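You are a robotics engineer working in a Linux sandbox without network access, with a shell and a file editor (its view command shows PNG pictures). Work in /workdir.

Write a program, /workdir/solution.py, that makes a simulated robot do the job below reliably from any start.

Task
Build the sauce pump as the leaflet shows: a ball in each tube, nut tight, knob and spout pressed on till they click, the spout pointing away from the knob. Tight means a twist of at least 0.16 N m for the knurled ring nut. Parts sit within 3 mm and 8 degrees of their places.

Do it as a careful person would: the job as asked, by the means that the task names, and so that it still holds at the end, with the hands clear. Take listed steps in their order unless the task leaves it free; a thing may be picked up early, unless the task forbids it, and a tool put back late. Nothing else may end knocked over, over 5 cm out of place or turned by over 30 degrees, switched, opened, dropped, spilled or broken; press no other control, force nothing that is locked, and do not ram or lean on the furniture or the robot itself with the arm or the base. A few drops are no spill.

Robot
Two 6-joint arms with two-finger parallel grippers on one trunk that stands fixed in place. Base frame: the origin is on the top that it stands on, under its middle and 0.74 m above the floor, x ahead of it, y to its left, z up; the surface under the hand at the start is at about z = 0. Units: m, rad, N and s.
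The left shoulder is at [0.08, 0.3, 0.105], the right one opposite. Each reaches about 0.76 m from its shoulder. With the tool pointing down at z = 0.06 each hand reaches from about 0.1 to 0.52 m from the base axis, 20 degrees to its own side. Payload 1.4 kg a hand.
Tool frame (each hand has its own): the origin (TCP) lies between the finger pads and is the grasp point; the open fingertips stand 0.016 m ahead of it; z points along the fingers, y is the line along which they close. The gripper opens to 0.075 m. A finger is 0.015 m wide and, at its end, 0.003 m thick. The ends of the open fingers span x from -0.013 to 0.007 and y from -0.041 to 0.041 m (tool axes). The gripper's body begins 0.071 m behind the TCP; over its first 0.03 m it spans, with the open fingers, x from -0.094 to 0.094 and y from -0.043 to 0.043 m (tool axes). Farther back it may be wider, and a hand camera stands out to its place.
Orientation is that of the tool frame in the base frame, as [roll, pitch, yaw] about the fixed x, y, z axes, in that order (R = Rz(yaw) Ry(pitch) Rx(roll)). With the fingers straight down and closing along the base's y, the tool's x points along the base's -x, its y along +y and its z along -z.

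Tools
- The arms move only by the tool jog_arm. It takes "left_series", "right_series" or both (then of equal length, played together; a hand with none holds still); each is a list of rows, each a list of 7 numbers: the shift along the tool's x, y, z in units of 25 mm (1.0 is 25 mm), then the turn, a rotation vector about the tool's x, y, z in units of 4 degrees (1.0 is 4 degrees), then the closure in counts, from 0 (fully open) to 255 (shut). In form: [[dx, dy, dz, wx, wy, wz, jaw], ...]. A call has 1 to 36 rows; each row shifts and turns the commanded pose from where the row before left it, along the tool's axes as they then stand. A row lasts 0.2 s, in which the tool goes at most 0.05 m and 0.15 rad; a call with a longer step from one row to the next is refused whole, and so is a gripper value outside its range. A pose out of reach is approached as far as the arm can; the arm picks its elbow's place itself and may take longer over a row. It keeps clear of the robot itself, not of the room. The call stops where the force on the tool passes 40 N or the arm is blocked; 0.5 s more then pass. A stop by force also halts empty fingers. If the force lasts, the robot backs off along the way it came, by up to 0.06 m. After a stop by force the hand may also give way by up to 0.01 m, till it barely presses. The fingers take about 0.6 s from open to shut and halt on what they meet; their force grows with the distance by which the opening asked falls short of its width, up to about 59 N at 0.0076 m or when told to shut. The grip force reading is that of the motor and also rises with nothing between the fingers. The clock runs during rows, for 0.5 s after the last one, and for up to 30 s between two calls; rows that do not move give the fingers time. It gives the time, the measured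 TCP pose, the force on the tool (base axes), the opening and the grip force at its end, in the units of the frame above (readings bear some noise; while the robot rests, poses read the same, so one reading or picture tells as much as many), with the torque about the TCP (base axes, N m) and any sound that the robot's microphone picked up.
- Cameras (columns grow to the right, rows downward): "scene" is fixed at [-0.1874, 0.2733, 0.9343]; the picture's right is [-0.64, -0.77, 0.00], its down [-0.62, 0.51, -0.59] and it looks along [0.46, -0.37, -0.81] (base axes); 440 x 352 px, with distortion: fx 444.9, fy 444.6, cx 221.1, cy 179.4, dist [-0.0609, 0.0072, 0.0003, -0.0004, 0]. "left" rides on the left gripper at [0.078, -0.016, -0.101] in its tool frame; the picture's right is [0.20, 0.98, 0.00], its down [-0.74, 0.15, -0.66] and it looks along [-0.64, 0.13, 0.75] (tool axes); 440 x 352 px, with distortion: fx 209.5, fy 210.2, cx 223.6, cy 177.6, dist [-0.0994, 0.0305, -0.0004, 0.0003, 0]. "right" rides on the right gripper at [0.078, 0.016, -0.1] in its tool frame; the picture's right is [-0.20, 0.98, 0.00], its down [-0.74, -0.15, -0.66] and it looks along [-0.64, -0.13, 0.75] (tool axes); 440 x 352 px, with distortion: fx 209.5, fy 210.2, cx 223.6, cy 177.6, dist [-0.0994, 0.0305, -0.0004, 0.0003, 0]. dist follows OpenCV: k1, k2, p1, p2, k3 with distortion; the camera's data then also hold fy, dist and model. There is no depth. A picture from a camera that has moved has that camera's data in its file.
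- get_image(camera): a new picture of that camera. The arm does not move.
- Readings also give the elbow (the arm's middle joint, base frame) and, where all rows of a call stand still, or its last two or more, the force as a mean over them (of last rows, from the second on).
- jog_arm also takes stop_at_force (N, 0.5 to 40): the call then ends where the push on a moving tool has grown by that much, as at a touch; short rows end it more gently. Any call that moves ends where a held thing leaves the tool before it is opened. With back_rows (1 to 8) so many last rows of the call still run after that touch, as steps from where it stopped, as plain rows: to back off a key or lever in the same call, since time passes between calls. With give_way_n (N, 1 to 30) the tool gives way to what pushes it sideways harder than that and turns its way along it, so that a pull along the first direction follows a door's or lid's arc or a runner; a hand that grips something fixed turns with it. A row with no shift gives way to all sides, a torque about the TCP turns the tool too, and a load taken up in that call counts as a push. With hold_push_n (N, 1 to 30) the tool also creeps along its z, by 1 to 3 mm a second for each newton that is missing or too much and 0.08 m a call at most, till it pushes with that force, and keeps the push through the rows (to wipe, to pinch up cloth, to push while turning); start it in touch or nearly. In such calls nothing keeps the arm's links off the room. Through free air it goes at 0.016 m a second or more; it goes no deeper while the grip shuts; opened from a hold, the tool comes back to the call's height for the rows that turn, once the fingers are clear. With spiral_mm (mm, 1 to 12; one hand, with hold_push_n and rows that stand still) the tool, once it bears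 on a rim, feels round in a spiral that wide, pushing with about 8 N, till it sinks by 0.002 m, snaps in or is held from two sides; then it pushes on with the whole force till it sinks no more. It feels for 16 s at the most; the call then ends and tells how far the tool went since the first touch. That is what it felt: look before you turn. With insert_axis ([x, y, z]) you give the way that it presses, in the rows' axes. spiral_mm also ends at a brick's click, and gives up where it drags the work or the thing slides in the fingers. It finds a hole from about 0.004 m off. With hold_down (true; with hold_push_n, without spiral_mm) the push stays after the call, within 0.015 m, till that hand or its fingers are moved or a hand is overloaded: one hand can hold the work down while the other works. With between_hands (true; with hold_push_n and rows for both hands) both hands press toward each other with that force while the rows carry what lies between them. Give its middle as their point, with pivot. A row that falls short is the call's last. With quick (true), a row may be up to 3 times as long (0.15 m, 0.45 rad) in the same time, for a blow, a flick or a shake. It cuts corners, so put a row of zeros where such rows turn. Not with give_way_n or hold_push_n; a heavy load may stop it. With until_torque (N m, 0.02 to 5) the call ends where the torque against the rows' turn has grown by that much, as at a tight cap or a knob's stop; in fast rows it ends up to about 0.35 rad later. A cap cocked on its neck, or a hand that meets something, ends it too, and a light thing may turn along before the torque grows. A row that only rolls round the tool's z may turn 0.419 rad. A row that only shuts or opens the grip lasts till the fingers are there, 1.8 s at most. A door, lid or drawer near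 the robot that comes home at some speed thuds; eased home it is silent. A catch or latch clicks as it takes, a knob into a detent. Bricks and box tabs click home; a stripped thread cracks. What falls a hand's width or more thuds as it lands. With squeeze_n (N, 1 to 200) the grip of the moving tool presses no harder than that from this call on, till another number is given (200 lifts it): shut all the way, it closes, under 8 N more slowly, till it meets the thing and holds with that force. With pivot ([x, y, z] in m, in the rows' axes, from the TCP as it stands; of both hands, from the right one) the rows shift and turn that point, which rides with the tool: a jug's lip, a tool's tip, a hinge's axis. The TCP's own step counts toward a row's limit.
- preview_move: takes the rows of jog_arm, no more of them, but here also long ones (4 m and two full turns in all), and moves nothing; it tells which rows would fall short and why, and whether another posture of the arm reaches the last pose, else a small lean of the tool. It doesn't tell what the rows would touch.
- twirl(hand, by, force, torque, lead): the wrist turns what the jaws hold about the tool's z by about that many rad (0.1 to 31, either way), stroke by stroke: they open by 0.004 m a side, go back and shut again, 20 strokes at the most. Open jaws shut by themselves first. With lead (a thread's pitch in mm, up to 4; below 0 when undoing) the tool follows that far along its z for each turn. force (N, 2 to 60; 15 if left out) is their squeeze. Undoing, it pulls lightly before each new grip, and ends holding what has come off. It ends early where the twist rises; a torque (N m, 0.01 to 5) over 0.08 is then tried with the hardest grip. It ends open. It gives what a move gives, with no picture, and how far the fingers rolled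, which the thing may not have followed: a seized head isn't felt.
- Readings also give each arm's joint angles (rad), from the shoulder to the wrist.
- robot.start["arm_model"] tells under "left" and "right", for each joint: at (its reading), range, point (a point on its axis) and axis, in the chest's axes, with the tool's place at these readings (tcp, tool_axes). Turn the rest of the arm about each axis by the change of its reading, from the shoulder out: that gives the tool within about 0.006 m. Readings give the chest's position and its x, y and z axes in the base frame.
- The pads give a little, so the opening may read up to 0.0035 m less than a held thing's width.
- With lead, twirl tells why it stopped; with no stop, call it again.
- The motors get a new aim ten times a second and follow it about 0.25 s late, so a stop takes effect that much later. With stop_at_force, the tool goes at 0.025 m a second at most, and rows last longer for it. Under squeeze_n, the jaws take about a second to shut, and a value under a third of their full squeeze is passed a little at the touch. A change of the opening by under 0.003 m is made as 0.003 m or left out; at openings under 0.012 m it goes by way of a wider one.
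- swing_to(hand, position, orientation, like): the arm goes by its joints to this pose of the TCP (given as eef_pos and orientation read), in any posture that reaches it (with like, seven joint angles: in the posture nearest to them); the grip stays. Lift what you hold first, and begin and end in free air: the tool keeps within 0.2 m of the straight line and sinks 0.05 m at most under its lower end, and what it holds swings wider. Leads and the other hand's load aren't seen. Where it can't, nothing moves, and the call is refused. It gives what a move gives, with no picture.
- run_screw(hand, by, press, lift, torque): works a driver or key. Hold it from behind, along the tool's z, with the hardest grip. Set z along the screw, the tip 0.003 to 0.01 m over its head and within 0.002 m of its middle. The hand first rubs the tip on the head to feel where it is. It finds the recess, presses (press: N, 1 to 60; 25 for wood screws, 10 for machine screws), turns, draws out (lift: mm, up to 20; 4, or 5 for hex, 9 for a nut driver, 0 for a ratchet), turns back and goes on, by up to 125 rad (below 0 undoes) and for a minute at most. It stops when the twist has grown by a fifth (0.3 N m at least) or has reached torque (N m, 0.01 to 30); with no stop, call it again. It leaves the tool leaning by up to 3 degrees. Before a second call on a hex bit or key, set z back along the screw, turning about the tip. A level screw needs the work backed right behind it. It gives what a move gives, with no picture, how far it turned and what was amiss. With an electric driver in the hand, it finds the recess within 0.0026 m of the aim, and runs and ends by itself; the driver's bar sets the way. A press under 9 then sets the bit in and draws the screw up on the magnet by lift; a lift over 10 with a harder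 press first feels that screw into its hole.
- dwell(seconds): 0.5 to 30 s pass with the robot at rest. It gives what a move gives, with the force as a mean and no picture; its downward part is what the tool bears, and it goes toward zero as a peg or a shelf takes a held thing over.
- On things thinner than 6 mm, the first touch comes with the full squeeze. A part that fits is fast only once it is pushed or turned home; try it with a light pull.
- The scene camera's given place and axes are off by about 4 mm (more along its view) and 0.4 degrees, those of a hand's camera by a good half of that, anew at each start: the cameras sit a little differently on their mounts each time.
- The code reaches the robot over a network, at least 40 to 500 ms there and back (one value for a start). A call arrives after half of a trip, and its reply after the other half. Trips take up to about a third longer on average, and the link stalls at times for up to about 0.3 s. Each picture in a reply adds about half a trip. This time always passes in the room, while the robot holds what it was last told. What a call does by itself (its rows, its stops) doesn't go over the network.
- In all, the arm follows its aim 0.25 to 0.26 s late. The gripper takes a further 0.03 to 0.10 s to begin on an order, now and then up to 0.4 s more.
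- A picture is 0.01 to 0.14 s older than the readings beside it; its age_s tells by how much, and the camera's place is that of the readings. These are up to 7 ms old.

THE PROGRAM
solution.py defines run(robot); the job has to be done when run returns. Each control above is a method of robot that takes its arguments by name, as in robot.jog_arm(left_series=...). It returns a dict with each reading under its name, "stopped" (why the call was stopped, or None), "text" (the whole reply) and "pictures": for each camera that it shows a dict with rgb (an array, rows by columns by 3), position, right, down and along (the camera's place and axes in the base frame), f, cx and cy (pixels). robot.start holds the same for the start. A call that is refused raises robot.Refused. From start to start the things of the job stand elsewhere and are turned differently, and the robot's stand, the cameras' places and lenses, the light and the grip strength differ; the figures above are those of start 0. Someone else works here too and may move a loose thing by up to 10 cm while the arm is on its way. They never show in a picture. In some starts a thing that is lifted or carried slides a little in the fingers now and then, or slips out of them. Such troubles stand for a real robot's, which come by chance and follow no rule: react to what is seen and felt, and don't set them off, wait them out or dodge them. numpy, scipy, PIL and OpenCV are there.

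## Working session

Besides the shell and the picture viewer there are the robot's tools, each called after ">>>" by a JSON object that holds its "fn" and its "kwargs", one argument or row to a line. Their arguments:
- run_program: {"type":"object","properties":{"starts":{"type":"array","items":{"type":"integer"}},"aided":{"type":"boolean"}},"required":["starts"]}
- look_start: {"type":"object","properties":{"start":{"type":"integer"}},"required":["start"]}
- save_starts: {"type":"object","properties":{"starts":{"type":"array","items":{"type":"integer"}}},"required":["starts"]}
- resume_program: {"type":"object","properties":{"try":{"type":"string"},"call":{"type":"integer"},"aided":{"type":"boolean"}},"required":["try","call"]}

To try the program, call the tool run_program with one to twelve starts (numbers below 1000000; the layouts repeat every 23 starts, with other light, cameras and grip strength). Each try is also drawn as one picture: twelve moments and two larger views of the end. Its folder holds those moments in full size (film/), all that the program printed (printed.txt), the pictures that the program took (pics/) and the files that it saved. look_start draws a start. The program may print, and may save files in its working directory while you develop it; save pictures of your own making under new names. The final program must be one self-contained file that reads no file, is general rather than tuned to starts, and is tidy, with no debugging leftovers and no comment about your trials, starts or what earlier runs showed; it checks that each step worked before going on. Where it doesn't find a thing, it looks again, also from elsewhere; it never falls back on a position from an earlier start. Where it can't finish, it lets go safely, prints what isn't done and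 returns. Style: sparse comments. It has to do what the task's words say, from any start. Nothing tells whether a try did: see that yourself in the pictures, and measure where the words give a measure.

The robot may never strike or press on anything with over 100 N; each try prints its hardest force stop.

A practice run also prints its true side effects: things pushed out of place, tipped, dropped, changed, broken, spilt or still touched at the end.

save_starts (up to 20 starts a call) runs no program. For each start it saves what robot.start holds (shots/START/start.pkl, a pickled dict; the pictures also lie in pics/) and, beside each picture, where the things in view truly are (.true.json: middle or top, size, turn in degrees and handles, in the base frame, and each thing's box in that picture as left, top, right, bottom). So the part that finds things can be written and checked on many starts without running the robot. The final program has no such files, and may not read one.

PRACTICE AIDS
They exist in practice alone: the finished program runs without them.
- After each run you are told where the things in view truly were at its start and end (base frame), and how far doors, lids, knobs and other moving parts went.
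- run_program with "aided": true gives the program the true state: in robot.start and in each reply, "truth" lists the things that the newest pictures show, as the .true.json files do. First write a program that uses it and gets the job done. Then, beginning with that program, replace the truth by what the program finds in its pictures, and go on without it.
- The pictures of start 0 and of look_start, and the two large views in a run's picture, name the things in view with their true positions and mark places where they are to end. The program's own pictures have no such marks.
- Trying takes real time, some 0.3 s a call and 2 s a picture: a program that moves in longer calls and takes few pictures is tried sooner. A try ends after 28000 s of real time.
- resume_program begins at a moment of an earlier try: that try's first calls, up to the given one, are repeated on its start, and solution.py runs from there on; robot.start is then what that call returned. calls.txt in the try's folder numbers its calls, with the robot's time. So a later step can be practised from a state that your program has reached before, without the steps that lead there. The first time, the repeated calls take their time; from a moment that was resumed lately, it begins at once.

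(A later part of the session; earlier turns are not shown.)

```bash
cd /workdir; cat src/90_job.py
```

```text
# ---------------------------------------------------------------- the job

ANY_WAY = about(2, all_round(24))
# Where the parts' feet come to rest, above that of the body.
BALL_SEAT, SPRING_SEAT, PLUNGER_SEAT, LID_SEAT = 0.016, 0.032, 0.082, CROCK_TOP - CROCK_FLOOR
NUT_START, NUT_SEAT, COLLAR_SEAT, KNOB_SEAT, SPOUT_SEAT = 0.123, 0.114, 0.138, 0.186, 0.113
ROD_TOP = PLUNGER_SEAT + 0.115


class Job(Hands):
    def one(self, kind):
        return self.all_of(kind)[0]

    def loose(self, kind):
        """The one of a kind that is in a hand, or else any that is not built in yet."""
        return max((t for t in self.all_of(kind) if t not in self.built), key=lambda t: t.hand is not None)

    def recover(self, failures):
        """Gets the hands out of whatever they are in, and finds what is missing."""
        for arm in self.arms:
            thing = arm.held
            lost = thing is not None and not self.has_hold(arm)
            if lost:
                place = thing.where()[:3, 3]
                thing.hand = arm.held = None
                self.reset(thing, shift(*place[:2], -1), resting(0))
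            if arm.usable:
                with contextlib.suppress(Trouble):
                    arm.retrace()
            if lost:
                arm.jaw = 0.0
                self.look(arm)
                thing.missed_in = self.views[-1]
        for thing in sorted(self.things, key=lambda t: (t.kind is not CROCK) + RANDOM.random()):
            if thing.missed_in:
                with contextlib.suppress(Trouble if thing.kind is BOARD else ()):
                    self.refind(thing)
                thing.missed_in = None
        for arm in self.arms:
            if arm.held is not None and failures:
                self.park(arm)
                self.check_hold(arm)
                if failures % 3 == 0:
                    self.put_down(arm)

    def refind(self, thing):
        since = thing.missed_in
        with contextlib.suppress(Trouble):
            if thing.T[2, 3] > -0.5 and self.look_over(thing, thing.T):
                return thing.blind_spots.append(since.T[:3, 3])
        riders, before = self.built[1:] if thing.kind is CROCK else [], thing.T
        self.things = [t for t in self.things if t not in riders]
        try:
            self.locate(thing, since, (thing.T[:3, 3], 0.13))
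        finally:
            self.things += riders
        if thing.kind is CROCK:
            thing.T = thing.T @ about(2, np.pi * (before[:3, 0] @ thing.T[:3, 0] < 0))
            for rider in riders:
                self.reset(rider, thing.T @ inv(before) @ rider.T, resting(0.003, 0.03 * (not rider.kind.lathed)))

    def fit_in(self, thing, seat, spare):
        arm, index = self.bring(thing, seat)
        self.release(arm, thing.hold.width + spare)
        self.withdraw(arm)
        self.unsettle()
        return arm, index

    def build_in(self, thing, seat, drop=0.001, spare=0.012):
        """Puts a thing into its seat, where it is to sink by drop once it is let go, and sees that it has."""
        arm, index = self.fit_in(thing, seat, spare)
        turn, votes, seen_at = 0.05 * (not thing.kind.lathed), [], None

        def assume_seated():
            self.reset(thing, over(seat.poses()[index], -drop), [0.0015, 0.0015, 0.001, 0.01, 0.01, turn])

        while len(votes) < 4 and -2 < sum(votes) < 1:
            assume_seated()
            self.built.append(thing)
            try:
                there = self.look_over(thing, thing.T) if votes else self.sight(arm, thing)
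            finally:
                self.built.remove(thing)
            middle = put(thing.T, thing.kind.shape.middle)
            there = self.refit(self.views[-1], [thing], [0.002, 0.002, 0.006, 0.08, 0.08, 3 * turn], middle) or there
            off = gap(over(seat.poses()[index], -drop), thing.T)
            if there is None or off[2] < -0.005:
                votes.append(0)
            elif there and off[2] < 0.006 and size(off[:2]) < 0.007 and lean(thing.T) < 0.1:
                votes.append(1)
            else:
                votes.append(-1)
                seen_at = thing.T if there else seen_at
        if votes[-1] < 1:
            assume_seated()
        if sum(votes) < 0:
            if seen_at is None:
                thing.missed_in = self.views[-1]
            else:
                self.reset(thing, seen_at, np.repeat([0.002, 0.03], 3))
            raise Trouble(f"the {thing.kind.name} is not in its place")
        self.built.append(thing)
        self.unsettle()

    def on_body(self, x, z, entry, turns=ANY_WAY, **options):
        """A seat at x and z of the body, whose fit begins at the height entry."""
        return Seat(self.one(BODY), shift(x, 0, z) @ turns, entry - z, **options)

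    def nut_seat(self):
        z = NUT_START + 0.004
        return self.on_body(BIG_TUBE, z, ROD_TOP - 0.014, clear=ROD_TOP - z, guide=self.one(PLUNGER))

    def spout_seat(self):
        turns = np.radians(np.arange(-130, 131, 10))
        return self.on_body(SMALL_TUBE, SPOUT_SEAT + 0.001, TUBE_TOP, about(2, turns), cost=0.3 * abs(turns))

    def prospect(self, T):
        """What the two hardest parts would cost to put on, if the body stood at T."""
        real, total = self.things, 0.0
        parts = [(self.one(NUT), self.nut_seat, PLUNGER, PLUNGER_SEAT), (self.one(SPOUT), self.spout_seat, KNOB, KNOB_SEAT)]
        self.things = [t for t in real if t.kind in (CROCK, BOARD, LEAFLET)] + [Thing(BODY, T)]
        try:
            for thing, seat, kind, z in parts:
                self.things.append(Thing(kind, T @ shift(BIG_TUBE, 0, z)))
                grasps = Grasps.lying(thing.kind, self.rests_for(thing)[0], lambda P: 0 * P[..., 2])
                total += min([20] + [self.best_place(arm, thing, seat(), grasps, grasps.cost)[0] for arm in self.arms if arm.usable])
        finally:
            self.things = real
        return total

    def body(self):
        crock = self.one(CROCK)
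        self.built[:] = [crock]
        T = shift(z=CROCK_FLOOR) @ about(2, np.array([0, np.pi]))
        costs = 1.5 * np.array([self.prospect(crock.T @ each) for each in T])
        self.build_in(self.one(BODY), Seat(crock, T, 0.025, LID_SEAT, costs - costs.min(), tolerance=0.0012), 0)

    def peer(self, x):
        """Looks straight down into the tube at x of the body. Returns the view, unless something is in the way."""
        mouth, options = put(self.one(BODY).T, np.array([x, 0, TUBE_TOP])), []
        for arm in (each for each in self.arms if each.usable):
            cameras = self.outlooks(arm, mouth[None], 0.15, 0.2, 20000)[1]
            cameras[:, :3, 3] = mouth + np.outer(RANDOM.uniform(0.12, 0.2, len(cameras)), UP)
            uv = arm.first_view.lens(put(inv(cameras), mouth))
            cameras = cameras[(abs(uv - [220, 85]) < [150, 50]).all(1)]
            q = arm.solve(cameras @ inv(arm.eye()))
            q = q[leeway(q) > 0.05]
            q = q[np.argsort(size((q - arm.q) * SWEEP) + RANDOM.uniform(0, 0.05, len(q)))]
            i = self.first_clear(arm, q, 0.015)
            if i is not None:
                options.append((size((q[i] - arm.q) * SWEEP) + arm.parked, arm, q[i]))
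        if options:
            _, arm, q = min(options, key=lambda option: option[0])
            self.park(self.other(arm))
            self.travel(arm, q, settle=True)
            self.sight(arm, self.one(BODY))
            view, eye = self.views[-1], put(inv(self.one(BODY).T), self.views[-1].T[:3, 3])
            if size(eye[:2] - [x, 0]) < 0.008 and view.sees(view.project(mouth + circle(0.012, 0))).all():
                return view

    def tube_holds(self, kind, x):
        """The floor of a tube is far brighter than its wall, till a ball or the spring's coils hide it."""
        big, verdicts = x == BIG_TUBE, []
        for _ in range(4):
            with contextlib.suppress(Trouble):
                view = self.peer(x)
                if view is None:
                    continue

                def brightness(radii, heights, percentile=50):
                    P = np.vstack([circle(r, z, x * 1000) for r, z in grid(radii, heights)]) / 1000
                    return np.percentile(pick(view.rgb, view.project(put(self.one(BODY).T, P))).mean(1), percentile)

                floor = brightness([1, 2.5, 4], [16]) if kind is BALL else brightness([11, 12], [70, 80], 75)
                verdicts.append(floor / brightness([14.8 if big else 7.8], [90, 100, 110]) < (4.0 if big else 2.5))
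                if verdicts[-1] or len(verdicts) == 2:
                    break
        return any(verdicts) or not verdicts

    def drop_in(self, kind, x, z):
        thing = self.loose(kind)
        self.fit_in(thing, self.on_body(x, z, TUBE_TOP, tolerance=0.0013), 0.008)
        self.reset(thing, over(thing.T, -1), resting(0))
        if not self.tube_holds(kind, x):
            thing.missed_in = self.views[-1]
            raise Trouble(f"the {kind.name} is not in its tube")
        self.things.remove(thing)

    def first_ball(self):
        self.drop_in(BALL, BIG_TUBE, TUBE_TOP)

    def second_ball(self):
        self.drop_in(BALL, SMALL_TUBE, TUBE_TOP)

    def spring(self):
        self.drop_in(SPRING, BIG_TUBE, TUBE_TOP - 0.025)

    def plunger(self):
        self.build_in(self.one(PLUNGER), self.on_body(BIG_TUBE, PLUNGER_SEAT + 0.006, TUBE_TOP), 0.006)

    def draw_near(self, lid):
        arm, W = self.way_to_drag(lid)
        G = inv(lid.T) @ W
        self.come_over(arm, lid, W[0] @ shift(z=-0.025), 0.0)
        arm.drive(arm.line(lid.T @ G[0], 0.006))
        down = np.pad(np.ones(len(G) + 4), 5, "linear_ramp")
        path = arm.solve(over(lid.T @ np.pad(G, ((7, 7), (0, 0), (0, 0)), "edge"), -HOOK * down))
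        arm.drive(path, arm.effort(path, -np.outer(8 * down, UP), 0.016 * UP))
        lid.T = shift(*(W[-1] - W[0])[:3, 3]) @ lid.T
        self.withdraw(arm)
        self.look(arm)
        self.locate(lid, self.views[-1], (lid.T[:3, 3], 0.13))

    def lid(self):
        lid = self.one(LID)
        for _ in range(4):
            if lid.hand is None and size(abs(lid.T[:2, 3]) - [0.06, 0.3]) > 0.52 and self.lid_cost(lid, lid.T) > 7:
                self.draw_near(lid)
        self.build_in(lid, self.on_body(0, LID_SEAT + 0.001, TUBE_TOP, np.eye(4)[None], clear=ROD_TOP - LID_SEAT))

    def nut(self):
        self.build_in(self.one(NUT), self.nut_seat(), 0.004)

    def tighten(self):
        nut, body = self.one(NUT), self.one(BODY)

        def stand():
            return shift(*put(body.T, np.array([BIG_TUBE, 0, TUBE_TOP]))[:2], nut.T[2, 3])

        for span in (90, 45):
            arm, _, G = self.round_grip(nut, stand(), -np.radians(span))
            if arm:
                break
        else:
            raise Trouble("no hand can turn the nut")
        self.come_over(arm, nut, stand() @ G[0] @ shift(z=-0.025), 0.068)
        firm = 0
        for _ in range(1800 // span):
            self.touch_up(arm, nut, lambda: stand() @ G[0], 0.0015)
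            try:
                arm.set_jaw(0, 30)
                if abs(arm.width - 0.046) > 0.004:
                    raise Trouble("the fingers missed the nut")
                tight, done = self.stroke(arm, arm.solve(stand() @ G), 0.2 * firm)
            finally:
                arm.trail = []
                arm.set_jaw(0.068)
                self.unsettle()
                self.loosen([nut], [0, 0, 0.001, 0, 0, 0])
            firm = firm + 1 if tight else 0
            if firm == 2:
                break
            arm.drive(arm.solve(stand() @ G[done::-2]))
        self.withdraw(arm)
        self.sight(arm, nut)
        if firm < 2 or nut.T[2, 3] - body.T[2, 3] > (NUT_START + NUT_SEAT) / 2:
            raise Trouble("the nut does not come down tight")

    def collar(self):
        z = COLLAR_SEAT + 0.013 * sum(t.kind is COLLAR for t in self.built)
        self.build_in(self.loose(COLLAR), self.on_body(BIG_TUBE, z + 0.003, ROD_TOP, guide=self.one(PLUNGER)), 0.003, 0.01)

    def hush(self):
        for arm in self.arms:
            arm.heard = ""

    def knob(self):
        self.hush()
        self.build_in(self.one(KNOB), self.on_body(BIG_TUBE, KNOB_SEAT + 0.001, ROD_TOP, guide=self.one(PLUNGER)))

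    def spout(self):
        self.hush()
        self.build_in(self.one(SPOUT), self.spout_seat(), spare=0.01)

    def inspect(self, thing):
        """Sees from above which way a thing points that may have swung round on its post."""
        for turn in (0.2, 0.2, 0.3, 0.6):
            self.loosen([thing], [0, 0, 0.001, 0, 0, turn])
            if not (self.look_over(thing, thing.T) or self.observe(self.views[-1], [thing], 5).get(thing)):
                thing.T = max(thing.T @ about(2, all_round(120)), key=lambda T: self.agreement(thing, T, self.views[-1:]))
            elif self.P[(self.slots[thing][5],) * 2] < 0.03 ** 2:
                return
        raise Trouble(f"the {thing.kind.name} is not to be seen in its place")

    def swing(self, thing, angle):
        """Pushes the spout's pipe round by about this angle, or by as much of it as a hand can."""

        def stand():
            return shift(*thing.T[:3, 3]) @ about(2, yaw(thing.T))

        for part in (1, 0.5, 0.25):
            arm, G = self.round_push(thing, stand(), part * angle)
            if arm:
                break
        else:
            raise Trouble(f"no hand can swing the {thing.kind.name} round")
        self.come_over(arm, thing, stand() @ G[0] @ shift(z=-0.025), 0.0)
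        self.touch_up(arm, thing, lambda: stand() @ G[0], 0.002)
        arm.drive(arm.solve(stand() @ G[1:]), shake=1.0)
        thing.T = thing.T @ about(2, part * angle)
        self.withdraw(arm)
        self.unsettle()

    def push_home(self, thing):
        """Turns a thing that sits loosely on its post to the way the body points, if it has a way, and presses it on."""
        has_way = not thing.kind.lathed

        def lack():
            return has_way * float(yaw(inv(thing.where()) @ self.one(BODY).T))

        def stand():
            return shift(*thing.T[:3, 3]) @ about(2, has_way * yaw(thing.T))

        for _ in range(8):
            if has_way:
                self.inspect(thing)
            if self.clicked():
                if abs(lack()) > np.radians(8):
                    raise Spoilt(f"the {thing.kind.name} has clicked on askew")
                return
            arm, hold, G = self.round_grip(thing, stand(), lack()) if abs(lack()) < 0.4 else (None, None, None)
            if arm is None and abs(lack()) < 0.05:
                raise Trouble(f"no hand can grip the {thing.kind.name} in its place")
            if arm is None:
                self.swing(thing, lack())
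                continue
            self.come_over(arm, thing, stand() @ G[0] @ shift(z=-0.025), hold.width + 0.02)
            self.touch_up(arm, thing, lambda: stand() @ G[0], 0.0015)
            try:
                self.grip(arm, thing, inv(thing.T) @ stand() @ G[0], hold)
                for _ in range(3):
                    if abs(lack()) > 0.025:
                        self.swivel(arm, lack())
                        self.unsettle()
                        self.look(arm)
                        self.follow_pump()
                if abs(lack()) < 0.06:
                    self.press(arm)
            finally:
                self.release(arm, hold.width + 0.02)
                self.withdraw(arm)
                self.unsettle()
        raise Trouble(f"the {thing.kind.name} does not click on as it should")

    def clear_hands(self):
        for arm in self.arms:
            if arm.held is not None:
                self.put_down(arm)
            self.park(arm)

    def steps(self):
        return [("finding the parts", self.survey), ("body in the crock", self.body),
                ("ball in the big tube", self.first_ball), ("ball in the small tube", self.second_ball),
                ("spring", self.spring), ("plunger", self.plunger), ("lid", self.lid), ("nut on", self.nut),
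                ("nut tight", self.tighten), ("first collar", self.collar), ("second collar", self.collar),
                ("knob on", self.knob), ("knob clicked", lambda: self.push_home(self.one(KNOB))),
                ("spout on", self.spout), ("spout turned and clicked", lambda: self.push_home(self.one(SPOUT))),
                ("hands clear", self.clear_hands)]

    def attempt(self, step, times=12):
        """Tries a step till it works, shunning postures that have failed. Returns what went wrong if it never does."""
        for arm in self.arms:
            arm.mishaps = []
        for failures in range(times):
            self.intent = None
            try:
                self.recover(failures)
                return step()
            except Spoilt as error:
                return error
            except Exception as error:
                trouble = error
                if self.intent:
                    self.intent[0].mishaps.append(self.intent[1])
        return trouble


def run(robot):
    job = Job(robot)
    steps = job.steps()
    for k, (_, step) in enumerate(steps):
        trouble = job.attempt(step)
        if trouble:
            print(f"Stopped: {trouble}. Not done: {', '.join(name for name, _ in steps[k:-1]) or 'hands clear'}.")
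            for thing in job.things:
                thing.missed_in = None
            job.attempt(job.clear_hands, 3)
            return
    print("The pump is built.")
```

```bash
cd /workdir; cat src/80_find.py
```

```text
# ---------------------------------------------------------------- finding things

CELLS = grid(np.arange(-0.1, 0.95, 0.02), np.arange(-0.9, 0.9, 0.02), [0])
PROP = Shape([block((-215, -96, 0), (215, 110, 5)), block((-215, 50, 255), (215, 60, 265))], step=10)
FIXTURES = [(Shape([skin], step=8), np.eye(4)) for skin in (
    lathe([(72, 0), (72, 20)]), lathe([(34, 0), (34, 300)], -20),
    *(block((20, y - 104, 0), (100, y + 104, 14)) for y in (-300, 300)),
    *(lathe([(45, 0), (45, 120)], 60, y) for y in (-300, 300)))]


def tint(view, table, colour):
    """How well each pixel has the colour, judged against the table's."""
    if colour == "steel":
        return view.matte / np.float32(255)
    if colour == "mirror":
        halos = cv2.dilate(view.glints, cv2.getStructuringElement(cv2.MORPH_ELLIPSE, (7, 7)))
        return np.clip((halos - 0.15) / 0.25, view.matte / np.float32(255), 1)
    red, light, blue = np.moveaxis(chroma(cv2.GaussianBlur(view.rgb, (0, 0), 0.8)) - table, -1, 0)

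    def near(r, b):
        return np.exp(-((red - r) ** 2 + (blue - b) ** 2) / 0.009)

    if colour == "red":
        return np.clip((red - 0.5) / 0.3, 0, 1)
    return near(*TAN) if colour == "tan" else near(0.11, 0.15) * np.clip((light + 0.2) / 0.3, 0, 1)


class Clues:
    """The edges and colours of a view that no known thing explains."""

    def __init__(self, view, kind, things, table):
        self.view, self.kind = view, kind
        taken, back = np.uint8(~view.free), inv(view.T)
        known = [(t.kind.shape, t.where()) for t in things if t.kind is not BOARD or kind is CROCK]
        for shape, T in view.others + FIXTURES + known + [(PROP, t.T) for t in things if t.kind is LEAFLET]:
            view.cover(taken, put(back @ T, shape.P), 3)
        rims = np.zeros_like(taken)
        for T in (t.T for t in things if t.kind is BOARD):
            uv = view.project(put(T, BOARD.shape.P[view.visible_edges(BOARD.shape, T, [])]))
            for spot in np.round(uv[view.sees(uv)]).astype(int).tolist():
                cv2.circle(rims, spot, 2, 1, -1)
        self.open = np.float32(taken == 0)
        self.tint = np.float32(tint(view, table, kind.colour) * self.open)
        self.field = np.float32(view.edge_field(kind.shape.layer) * (self.open * (rims == 0))[..., None])

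    def spots(self, heights):
        """Points at some of these heights that lie on the edges of coloured patches."""
        weights = (size(self.field) ** 2 * cv2.dilate(self.tint, np.ones((3, 3))) ** 2).ravel().astype(float) + 1e-12
        heights = heights[:int(5 * weights.sum()) + 1]
        pixel = RANDOM.choice(len(weights), len(heights), p=weights / weights.sum())
        rays = self.view.rays(np.c_[pixel % self.open.shape[1], pixel // self.open.shape[1]])
        far = (heights - self.view.T[2, 3]) / rays[:, 2]
        return (self.view.T[:3, 3] + rays * far[:, None])[(far > 0) & (far < 0.45 + 4 * self.kind.shape.radius)]

    def vote(self, P):
        uv = self.view.project(P)
        return pick(cv2.dilate(self.tint, np.ones((3, 3))) - 0.4 * self.open, uv)[:, 0] * self.view.sees(uv)

    def worth(self, T):
        """How much the view can tell of the kind at the poses T."""
        middle = put(inv(self.view.T) @ T, self.kind.shape.middle)
        inside = (abs(self.view.lens(middle) - [220, 125]) < [220, 125] + 200 * self.kind.shape.radius / size(middle)[:, None])
        return inside.all(1) * np.minimum((0.27 + 2 * self.kind.shape.radius) / size(middle), 1.15) ** 2

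    def rate(self, T, blur, points=48):
        """Over the samples of each pose: the share that shows, and the sums of edge and of colour found."""
        kind, M = self.kind, inv(self.view.T) @ T
        directions, index = np.unique(((inv(M)[:, :3, 3] - kind.shape.middle) @ DIRECTIONS.T).argmax(1), return_inverse=True)
        samples = np.array([kind.aspect(d)[:, :points] for d in directions])[index]
        edge, ahead, face, halo = np.moveaxis(self.view.lens(put(np.float32(M)[:, None], samples)), 1, 0)
        along = size(ahead - edge)
        along /= along.sum(1, keepdims=True) + 1e-9
        field = cv2.GaussianBlur(self.field, (0, 0), blur) * max(blur, 1.3)
        found = np.clip(-(pick(field, edge) * doubled(unit(ahead - edge))).sum(2), -0.5, 1)
        shown = pick(self.open, edge)[..., 0] * along
        smooth = cv2.GaussianBlur(self.tint - 0.5 * self.open, (0, 0), blur / 2)
        colour = (pick(smooth, face) - 0.6 * (pick(smooth, halo) + 0.5 * pick(self.open, halo))).mean((1, 2))
        return shown.sum(1), (found * along).sum(1), colour


def merit(clues, T, blur, points=48):
    total, weight = np.zeros(len(T)), np.full(len(T), 0.5)
    for clue in clues:
        worth = clue.worth(T)
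        i = np.flatnonzero(worth > 0.15)
        if len(i):
            shown, edge, colour = clue.rate(T[i], blur, points)
            total[i] += worth[i] * (edge - 0.25 * shown + 0.9 * colour)
            weight[i] += worth[i] * shown
    return total / np.sqrt(weight * (weight + 2))


def distinct(T, score, keep, apart, each):
    """The best poses, with at most so many of them in any one cell."""
    order = np.argsort(-score)[:40 * keep]
    cell = np.round(T[order, :2, 3] / apart) @ [1, 1000]
    rank = np.tril(cell[:, None] == cell).sum(1)
    return order[rank <= each][:keep]


class Scout(Room):
    """Looks for the things."""

    def __init__(self, robot):
        super().__init__(robot)
        self.views, self.table, self.rim = [], {}, None

    def on_table(self, P):
        far = np.min([size(P[..., :2] - [0.06, 0.3 * arm.side]) for arm in self.arms], 0)
        inside = (P[..., :2] @ self.rim[:, :2].T + self.rim[:, 2]).max(-1) < -0.01
        for leaflet in self.all_of(LEAFLET):
            inside &= (self.before_wall(P) > 0.175) | (abs((P - leaflet.T[:3, 3]) @ leaflet.T[:3, 0]) > 0.24)
        return inside & (far > 0.08) & (size(P[..., :2]) > 0.075) & (P[..., 0] > 0.02) & (self.before_wall(P) > 0.08)

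    def note_table(self):
        """Learns the table's colour in each camera, and from that how far the table goes."""
        middle = (abs(CELLS[:, :2] - [0.3, 0]) < [0.2, 0.45]).all(1)
        seen = [(v, v.sees(v.project(CELLS)) & (size(CELLS - v.T[:3, 3]) < 0.9), chroma(pick(v.rgb, v.project(CELLS))))
                for v in self.views]
        for arm in {v.arm for v in self.views}:
            self.table[arm] = np.median(np.vstack([c[ok & middle] for v, ok, c in seen if v.arm is arm]), 0)
        votes = sum(ok * np.where(size((c - self.table[v.arm])[:, ::2]) < 0.07, 1, -1) for v, ok, c in seen)
        top = cv2.morphologyEx(np.uint8(votes > 0).reshape(len(np.unique(CELLS[:, 0])), -1), cv2.MORPH_OPEN, np.ones((3, 3)))
        self.rim = ConvexHull(CELLS[(top.ravel() > 0) | middle, :2]).equations

    def part_from_ground(self, views):
        for board in self.all_of(BOARD):
            for view in views:
                view.part_from_ground(self.table[view.arm], board.T)

    def hunt(self, kind, views, skip, near, count, finest):
        """The likeliest poses of a kind in the views, best first, each with its merit."""
        known = [t for t in self.things if t is not skip and not t.missed_in]
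        clues = [Clues(view, kind, known, self.table[view.arm]) for view in views]
        boards = [t.T for t in known if t.kind is BOARD]
        taken = cKDTree(np.vstack([TRUNK[:1, :2]] + [put(t.where(), t.kind.points)[:, :2] for t in known if t.kind is not BOARD]))
        odds = np.array([0.5] + [0.5 / (len(kind.rests) - 1)] * (len(kind.rests) - 1) if len(kind.rests) > 1 else [1])

        def grounded(T, lift):
            near_board = sum((abs(put(inv(B), put(T, kind.shape.middle))[:, :2]) < [0.135, 0.08]).all(1) for B in boards)
            lift = np.clip(lift, 0, 0.016 * near_board * (kind.shape.radius < 0.07))
            T[:, 2, 3] += lift - put(T, kind.corners)[..., 2].min(1) * (kind is not LEAFLET) - T[:, 2, 3] * (kind is LEAFLET)
            return T, lift

        def allowed(T):
            middle = put(T, kind.shape.middle)
            for crock in (t.T for t in known if t.kind is CROCK):
                middle[(abs(put(inv(crock), middle)[:, :2]) < [0.072, 0.047]).all(1)] = 0
            for board in boards * (kind is BALL):
                middle[(size(put(inv(board), middle)[:, None, :2] * 1000 - PEGS[:, :2]) < PEGS[:, 2] + 4).any(1)] = 0
            good = self.on_table(middle) & (taken.query(middle[:, :2], distance_upper_bound=0.01)[0] > 0.0055 * kind.lathed)
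            return good & (near is None or size(middle[:, :2] - near[0][:2]) < near[1])

        rest = RANDOM.choice(len(odds), count, p=odds)
        T = about(2, RANDOM.uniform(0, 2 * np.pi, count)) @ kind.rests[rest]
        T = nudge(T, RANDOM.normal(size=(count, 6)) * kind.wobble[rest, None] * [0, 0, 0, 1, 1, 0])
        T[:, 2, 3] = -put(T, kind.corners)[..., 2].min(1)
        P = put(T, RANDOM.choice(kind.shape.P, (count, 1)))[:, 0]
        spots = np.vstack([clue.spots(P[:, 2] + 0.01 * RANDOM.integers(2, size=count) * bool(boards)) for clue in clues])
        spots = spots[self.on_table(spots) & (near is None or size(spots[:, :2] - near[0][:2]) < near[1] + kind.shape.radius)]
        votes = np.maximum(sum(clue.vote(spots) for clue in clues), 0) ** 2 if len(spots) else np.zeros(1)
        if not votes.any():
            return []
        spots, order = RANDOM.choice(spots, count, p=votes / votes.sum()), np.argsort(P[:, 2])
        i = order[np.searchsorted(P[order, 2], spots[:, 2] - RANDOM.uniform(0, 0.01, count)).clip(0, count - 1)]
        i = np.where(RANDOM.random(count) < 0.3, np.arange(count), i)
        (T, lift), rest = grounded(shift(*(spots - P[i])[:, :2].T) @ T[i], RANDOM.choice([0, 0.01], count)), rest[i]
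        coarsest = float(np.clip(kind.shape.radius * 70, 1.3, 7))
        for stage, keep in enumerate((150, 80, 50, 30, 20, 5)):
            blur = coarsest * (finest / coarsest) ** (stage / 5)
            score = merit(clues, T, blur, 24 if stage == 0 else 48) - 10 * ~allowed(T)
            best = distinct(T, score, keep, 0.03, max(keep // 6, 1))
            if keep == 5:
                return [(score[i], T[i], kind.wobble[rest[i]]) for i in best]
            i = np.r_[best, RANDOM.choice(best, 1000)]
            step = RANDOM.normal(size=(len(i), 6)) * blur * 0.0016 * RANDOM.uniform(0.3, 1, (len(i), 1))
            step[:len(best)] = 0
            step[:, 3:] /= kind.shape.radius * 0.7
            step[:, 3:5] *= kind.wobble[rest[i], None] > 0
            centre = shift(*kind.shape.middle)
            (T, lift), rest = grounded(nudge(T[i] @ centre, step) @ inv(centre), lift[i] + step[:, 2]), rest[i]

    def confirm(self, kind, T, wobble, views, skip=None, spread=0.0):
        """Fits a pose that the hunt gave. Returns the share of the outline found, its length, and the fitted pose."""
        others = [(t.kind.shape, t.where()) for t in self.things if t is not skip and not t.missed_in]
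        hull = put(T, kind.hull)
        views = sorted(views, key=lambda v: -v.sees(v.project(hull)).mean() / size(hull.mean(0) - v.T[:3, 3]) ** 2)[:5]
        turn = 0.003 / kind.shape.radius
        spans = np.r_[[0.003 + spread / 4] * 3, [turn * (wobble > 0) + 0.001 + spread] * 2, turn + spread]
        own = doubt(T, spans, hull.mean(0))
        camera = [doubt(T, np.repeat([0.0007, 0.002], 3), v.T[:3, 3]) for v in views]
        S = np.kron(np.ones((len(views),) * 2), own) + block_diag(*camera)
        x, _, _, support, length, _ = fit([(v, kind.shape, T, others) for v in views], S)
        return support @ length / (length.sum() + 1e-9), length.sum(), nudge(T, length @ x / (length.sum() + 1e-9))

    def best_guess(self, kind, views, skip=None, near=None, spread=0.0, count=8000):
        """Merit, share of the outline found, pose and wobble of the best find."""
        finds = [(0.0, 0.0, None, 0.0)]
        for score, T, wobble in self.hunt(kind, views, skip, near, count, 3 if spread else 1.2)[:3]:
            support, length, fitted = self.confirm(kind, T, wobble, views, skip, spread)
            if score > 0.02 and length > 30:
                finds.append((score, support, T if spread else fitted, wobble))
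        return max(finds, key=lambda find: find[0] + find[1])

    def rest(self, thing, T, across):
        """Takes a thing to lie on the table or the board, at about T."""
        kind = thing.kind
        if size(T[:3, 3] - thing.T[:3, 3]) > 0.01:
            thing.blind_spots = []
        if kind.lathed and kind.flips and T[2, 2] < 0:
            T = T @ about(0, np.pi) @ shift(z=-2 * kind.shape.middle[2])
        turn = 0.0 if kind.lathed else across / kind.shape.radius
        if lean(T) < 0.12:
            T = shift(T[0, 3], T[1, 3], 0.01 * (T[2, 3] > 0.005)) @ about(2, yaw(T))
            spans = resting(across, turn) if kind.shape.radius > 0.035 else [across, across, 0.001, 0.01, 0.01, 0]
            self.reset(thing, T, spans)
        else:
            self.reset(thing, T, np.repeat([across, across / kind.shape.radius], 3), put(T, kind.shape.middle))

    def look(self, arm, focus=None):
        """Takes a picture and measures all that shows in it. Tells whether the thing in focus is there."""
        view = self.photograph(arm)
        self.part_from_ground([view])
        if arm.held is not None:
            self.loosen([arm.held], [0.0003, 0.0001, 0.0003, 0.005, 0.01, 0.005], np.zeros(3))
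        apart = [t for t in self.things if t is focus or t.hand is not None]
        seen = self.observe(view, [t for t in self.things if t not in apart])
        for thing in apart:
            seen.update(self.observe(view, [thing]))
        if focus is not None and focus.hand is None and focus not in self.built:
            turn = 0.08 * (not focus.kind.lathed)
            spans = resting(0.005, turn) if lean(focus.T) < 0.12 else np.repeat([0.004, 0.08], 3)
            if self.refit(view, [focus], spans, put(focus.T, focus.kind.shape.middle)):
                seen[focus] = True
        for board in self.all_of(BOARD):
            share, length = self.share(view, [board])
            if share < BOARD.least and length > 300 and self.refit(view, [board], resting(0.004, 0.04)):
                seen[board] = True
        verdicts = {t: there for t, there in seen.items() if t.hand is None and t.kind is not LEAFLET and t not in self.built}
        share, length = self.share(view, self.pump())
        if length > 200 and any(t in seen for t in self.built):
            verdicts[self.built[0]] = share > 0.22
        for thing, there in verdicts.items():
            if there:
                thing.missed_in = None
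            else:
                thing.miss(view)
        self.views = self.views[-39:] + [view]
        return seen.get(focus)

    def pump(self):
        """The crock and all that rides in it."""
        return [thing for thing in self.built if thing.hand is None]

    def coverage(self, view, cameras, cells):
        """How well cameras like that of the view, at these poses, show the cells."""
        Q, eye = put(inv(cameras), cells), cameras[..., None, :3, 3]
        good = view.sees(view.lens(Q)) * np.minimum(0.27 / np.maximum(Q[..., 2], 0.01), 1) ** 2
        for crock in self.all_of(CROCK):
            for z in (0.03, 0.07, CROCK_TOP):
                P = put(inv(crock.T), cells + (eye - cells) * z / eye[..., 2:])
                good = good * ((abs(P[..., :2]) > [0.08, 0.055]).any(-1) | (cells[:, 2] > 0.1))
        return good * np.minimum(unit(eye - cells)[..., 2] / 0.75, 1) ** 2

    def look_at(self, cells, need, near=0.24, far=0.4, arms=None, focus=None):
        """Moves to where the cells show best, as weighted by their need, and looks."""
        options = []
        for arm in arms or [a for a in self.arms if a.usable]:
            q, cameras = self.outlooks(arm, cells[RANDOM.choice(len(cells), 300, p=need / need.sum())], near, far, 8000)
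            high = np.flatnonzero(arm.frames(q)[3][:, 2, 3] > TALLEST + 0.04)[:300]
            gain = self.coverage(arm.first_view, cameras[high], cells) @ need
            gain *= 1 if arm.held is None else 0.01 / max(arm.held.kind.shape.radius, 0.02)
            gain *= (1 if arm.parked else 1.3) / (1 + 0.4 * size((q[high] - arm.q) * SWEEP))
            order = np.argsort(-gain)
            i = self.first_clear(arm, q[high[order]], 0.02, TALLEST)
            if i is not None:
                options.append((gain[order[i]], arm, q[high[order[i]]]))
        if not options:
            raise Trouble("no camera gets a view")
        _, arm, q = max(options, key=lambda option: option[0])
        self.park(self.other(arm))
        self.travel(arm, q)
        return self.look(arm, focus)

    def look_over(self, thing, T):
        """Looks from a new side at the place of a thing at T."""
        corners, radius = put(T, thing.kind.corners), thing.kind.shape.radius
        return self.look_at(corners, np.ones(len(corners)), 0.2 + radius, 0.3 + radius, focus=thing)

    def explore(self, views, near=None, arms=None):
        """Looks at what the views have shown least of."""
        cells = CELLS[self.on_table(CELLS) & (self.before_wall(CELLS) > 0.15)]
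        reach = np.min([size(cells[:, :2] - [0.06, 0.3 * a.side]) for a in arms or self.arms], 0)
        need = np.where((reach < 0.58) & (abs(cells[:, 1] + 0.12) < 0.54) & (cells[:, 0] > 0.07), 1, 0.05)
        if near is not None:
            need = np.exp(-(size(cells[:, :2] - near[0][:2]) / near[1]) ** 2)
        for view in views:
            need = need * (1 - 0.6 * self.coverage(view, view.T, cells))
        most = np.argsort(-need)[:600]
        self.look_at(cells[most], need[most] + 1e-9, arms=arms)

    def locate(self, thing, since, near=None, tries=12):
        """Finds a loose thing in the views from the given one on, with more of them till it is sure."""
        kind, eyed = thing.kind, []
        for attempt in range(tries):
            views = self.views[self.views.index(since) if since in self.views else 0:]
            score, support, T, _ = self.best_guess(kind, views, thing, near, count=5000 if kind.lathed else 10000)
            sureness = score + support - kind.least
            looks = sum(T is not None and size(put(T, kind.shape.middle) - P) < 0.008 for P in eyed)
            if support > kind.least + 0.03 and sureness > (0.42, 0.33, 0.25)[min(looks, 2)] * (1.3 if kind is BALL else 1):
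                self.rest(thing, T, 0.003)
                thing.missed_in = None
                if kind in (LID, BOARD):
                    self.turn_about(thing, views)
                return
            with contextlib.suppress(Trouble):
                if sureness > 0.1 and looks < 3 and attempt % 4 < 3:
                    eyed.append(put(T, kind.shape.middle))
                    self.look_over(thing, T)
                else:
                    self.explore(views, near)
            if near is not None and attempt > 2:
                near = near[0], near[1] * 1.3
        raise Trouble(f"the {kind.name} is not to be found")

    def landmark(self, kind, views):
        """Finds a large thing in a single view, for which the arm need not be calibrated."""
        def amount(view):
            below = view.rays(grid(np.arange(2, ROWS, 5), np.arange(2, 440, 5))[:, ::-1])[:, 2] < -0.3
            return Clues(view, kind, self.things, self.table[view.arm]).tint[2::5, 2::5].ravel() @ below

        finds = [self.best_guess(kind, [view], spread=0.04, count=5000) for view in sorted(views, key=amount)[-7:]]
        finds = [(score * support ** 2, T) for score, support, T, _ in finds if score > 0.1 and support > 0.45]
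        if finds:
            weights, T = (np.array(part) for part in zip(*finds))
            apart = size(T[:, None, :2, 3] - T[:, :2, 3]) + 0.2 * abs(np.sin(yaw(T)[:, None] - yaw(T)))
            self.add(kind, T[(np.exp(-(apart / 0.05) ** 2) @ weights).argmax()], resting(0.025, 0.08))
        return bool(finds)

    def agreement(self, thing, T, views):
        """How many pixels of the outline the views would confirm if the thing lay at T, less those they would not."""
        others, total = [(t.kind.shape, t.where()) for t in self.things if t is not thing], 0.0
        for view in views:
            _, offset, weight, length = view.evidence(thing.kind.shape, T, view.visible_edges(thing.kind.shape, T, others), 2)
            total += weight @ np.exp(-(offset / 1.5) ** 2) - 0.2 * length
        return total

    def turn_about(self, thing, views):
        """Settles which way round a nearly symmetric thing lies. Tells whether it had to be turned."""
        turned = thing.T @ about(2, np.pi)
        wrong = self.agreement(thing, turned, views) > self.agreement(thing, thing.T, views)
        if wrong:
            thing.T = turned
        return wrong

    def look_round(self, arm):
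        for heading, tilt in ((0, 0.8), (0.6, 0.8), (1.1, 0.6)):
            q = self.stance(arm, heading, tilt)
            if self.first_clear(arm, q[None], 0.02, TALLEST) is not None:
                with contextlib.suppress(Trouble):
                    self.travel(arm, q)
                    self.views.append(self.photograph(arm))
                    if arm.first_view is None:
                        arm.first_view, arm.usable = self.views[-1], True
                        self.sight_fingers(arm.first_view)
        self.note_table()

    def survey(self):
        left, right = self.arms
        for arm in self.arms:
            self.park(arm)
        self.things, self.views = [], []
        self.unlearn()
        self.look_round(left)
        self.landmark(LEAFLET, self.views)
        self.park(left)
        self.look_round(right)
        for arm, count in ((right, 8), (left, 4)):
            for _ in range(count * arm.usable):
                with contextlib.suppress(Trouble):
                    self.explore(self.views, arms=[arm])
        self.note_table()
        self.chart()

    def chart(self):
        for kind in (BOARD, LEAFLET):
            if not self.all_of(kind) and not self.landmark(kind, self.views):
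                raise Trouble(f"the {kind.name} is not to be found")
        self.calibrate(self.views)
        self.part_from_ground(self.views)
        for kind in (CROCK, KNOB, LID):
            score, support, T, _ = self.best_guess(kind, self.views)
            if score > 0.3 and support > kind.least:
                self.rest(self.add(kind, T, resting(0)), T, 0.003)
        for _ in range(2):
            self.calibrate(self.views)
            if not any([self.turn_about(t, self.views) for t in self.things if t.kind in (BOARD, LID)]):
                break
        self.note_table()
        self.part_from_ground(self.views)
        self.things = self.things[:2]
        for kind in (CROCK, KNOB, LID, BODY, PLUNGER, NUT, COLLAR, COLLAR, SPOUT, SPRING, BALL, BALL):
            self.locate(self.add(kind, shift(z=-1), resting(0)), None)
            if kind in (LID, NUT):
                self.review(self.views)
        crock = self.all_of(CROCK)[0]
        with contextlib.suppress(Trouble):
            self.look_over(crock, crock.T)
```

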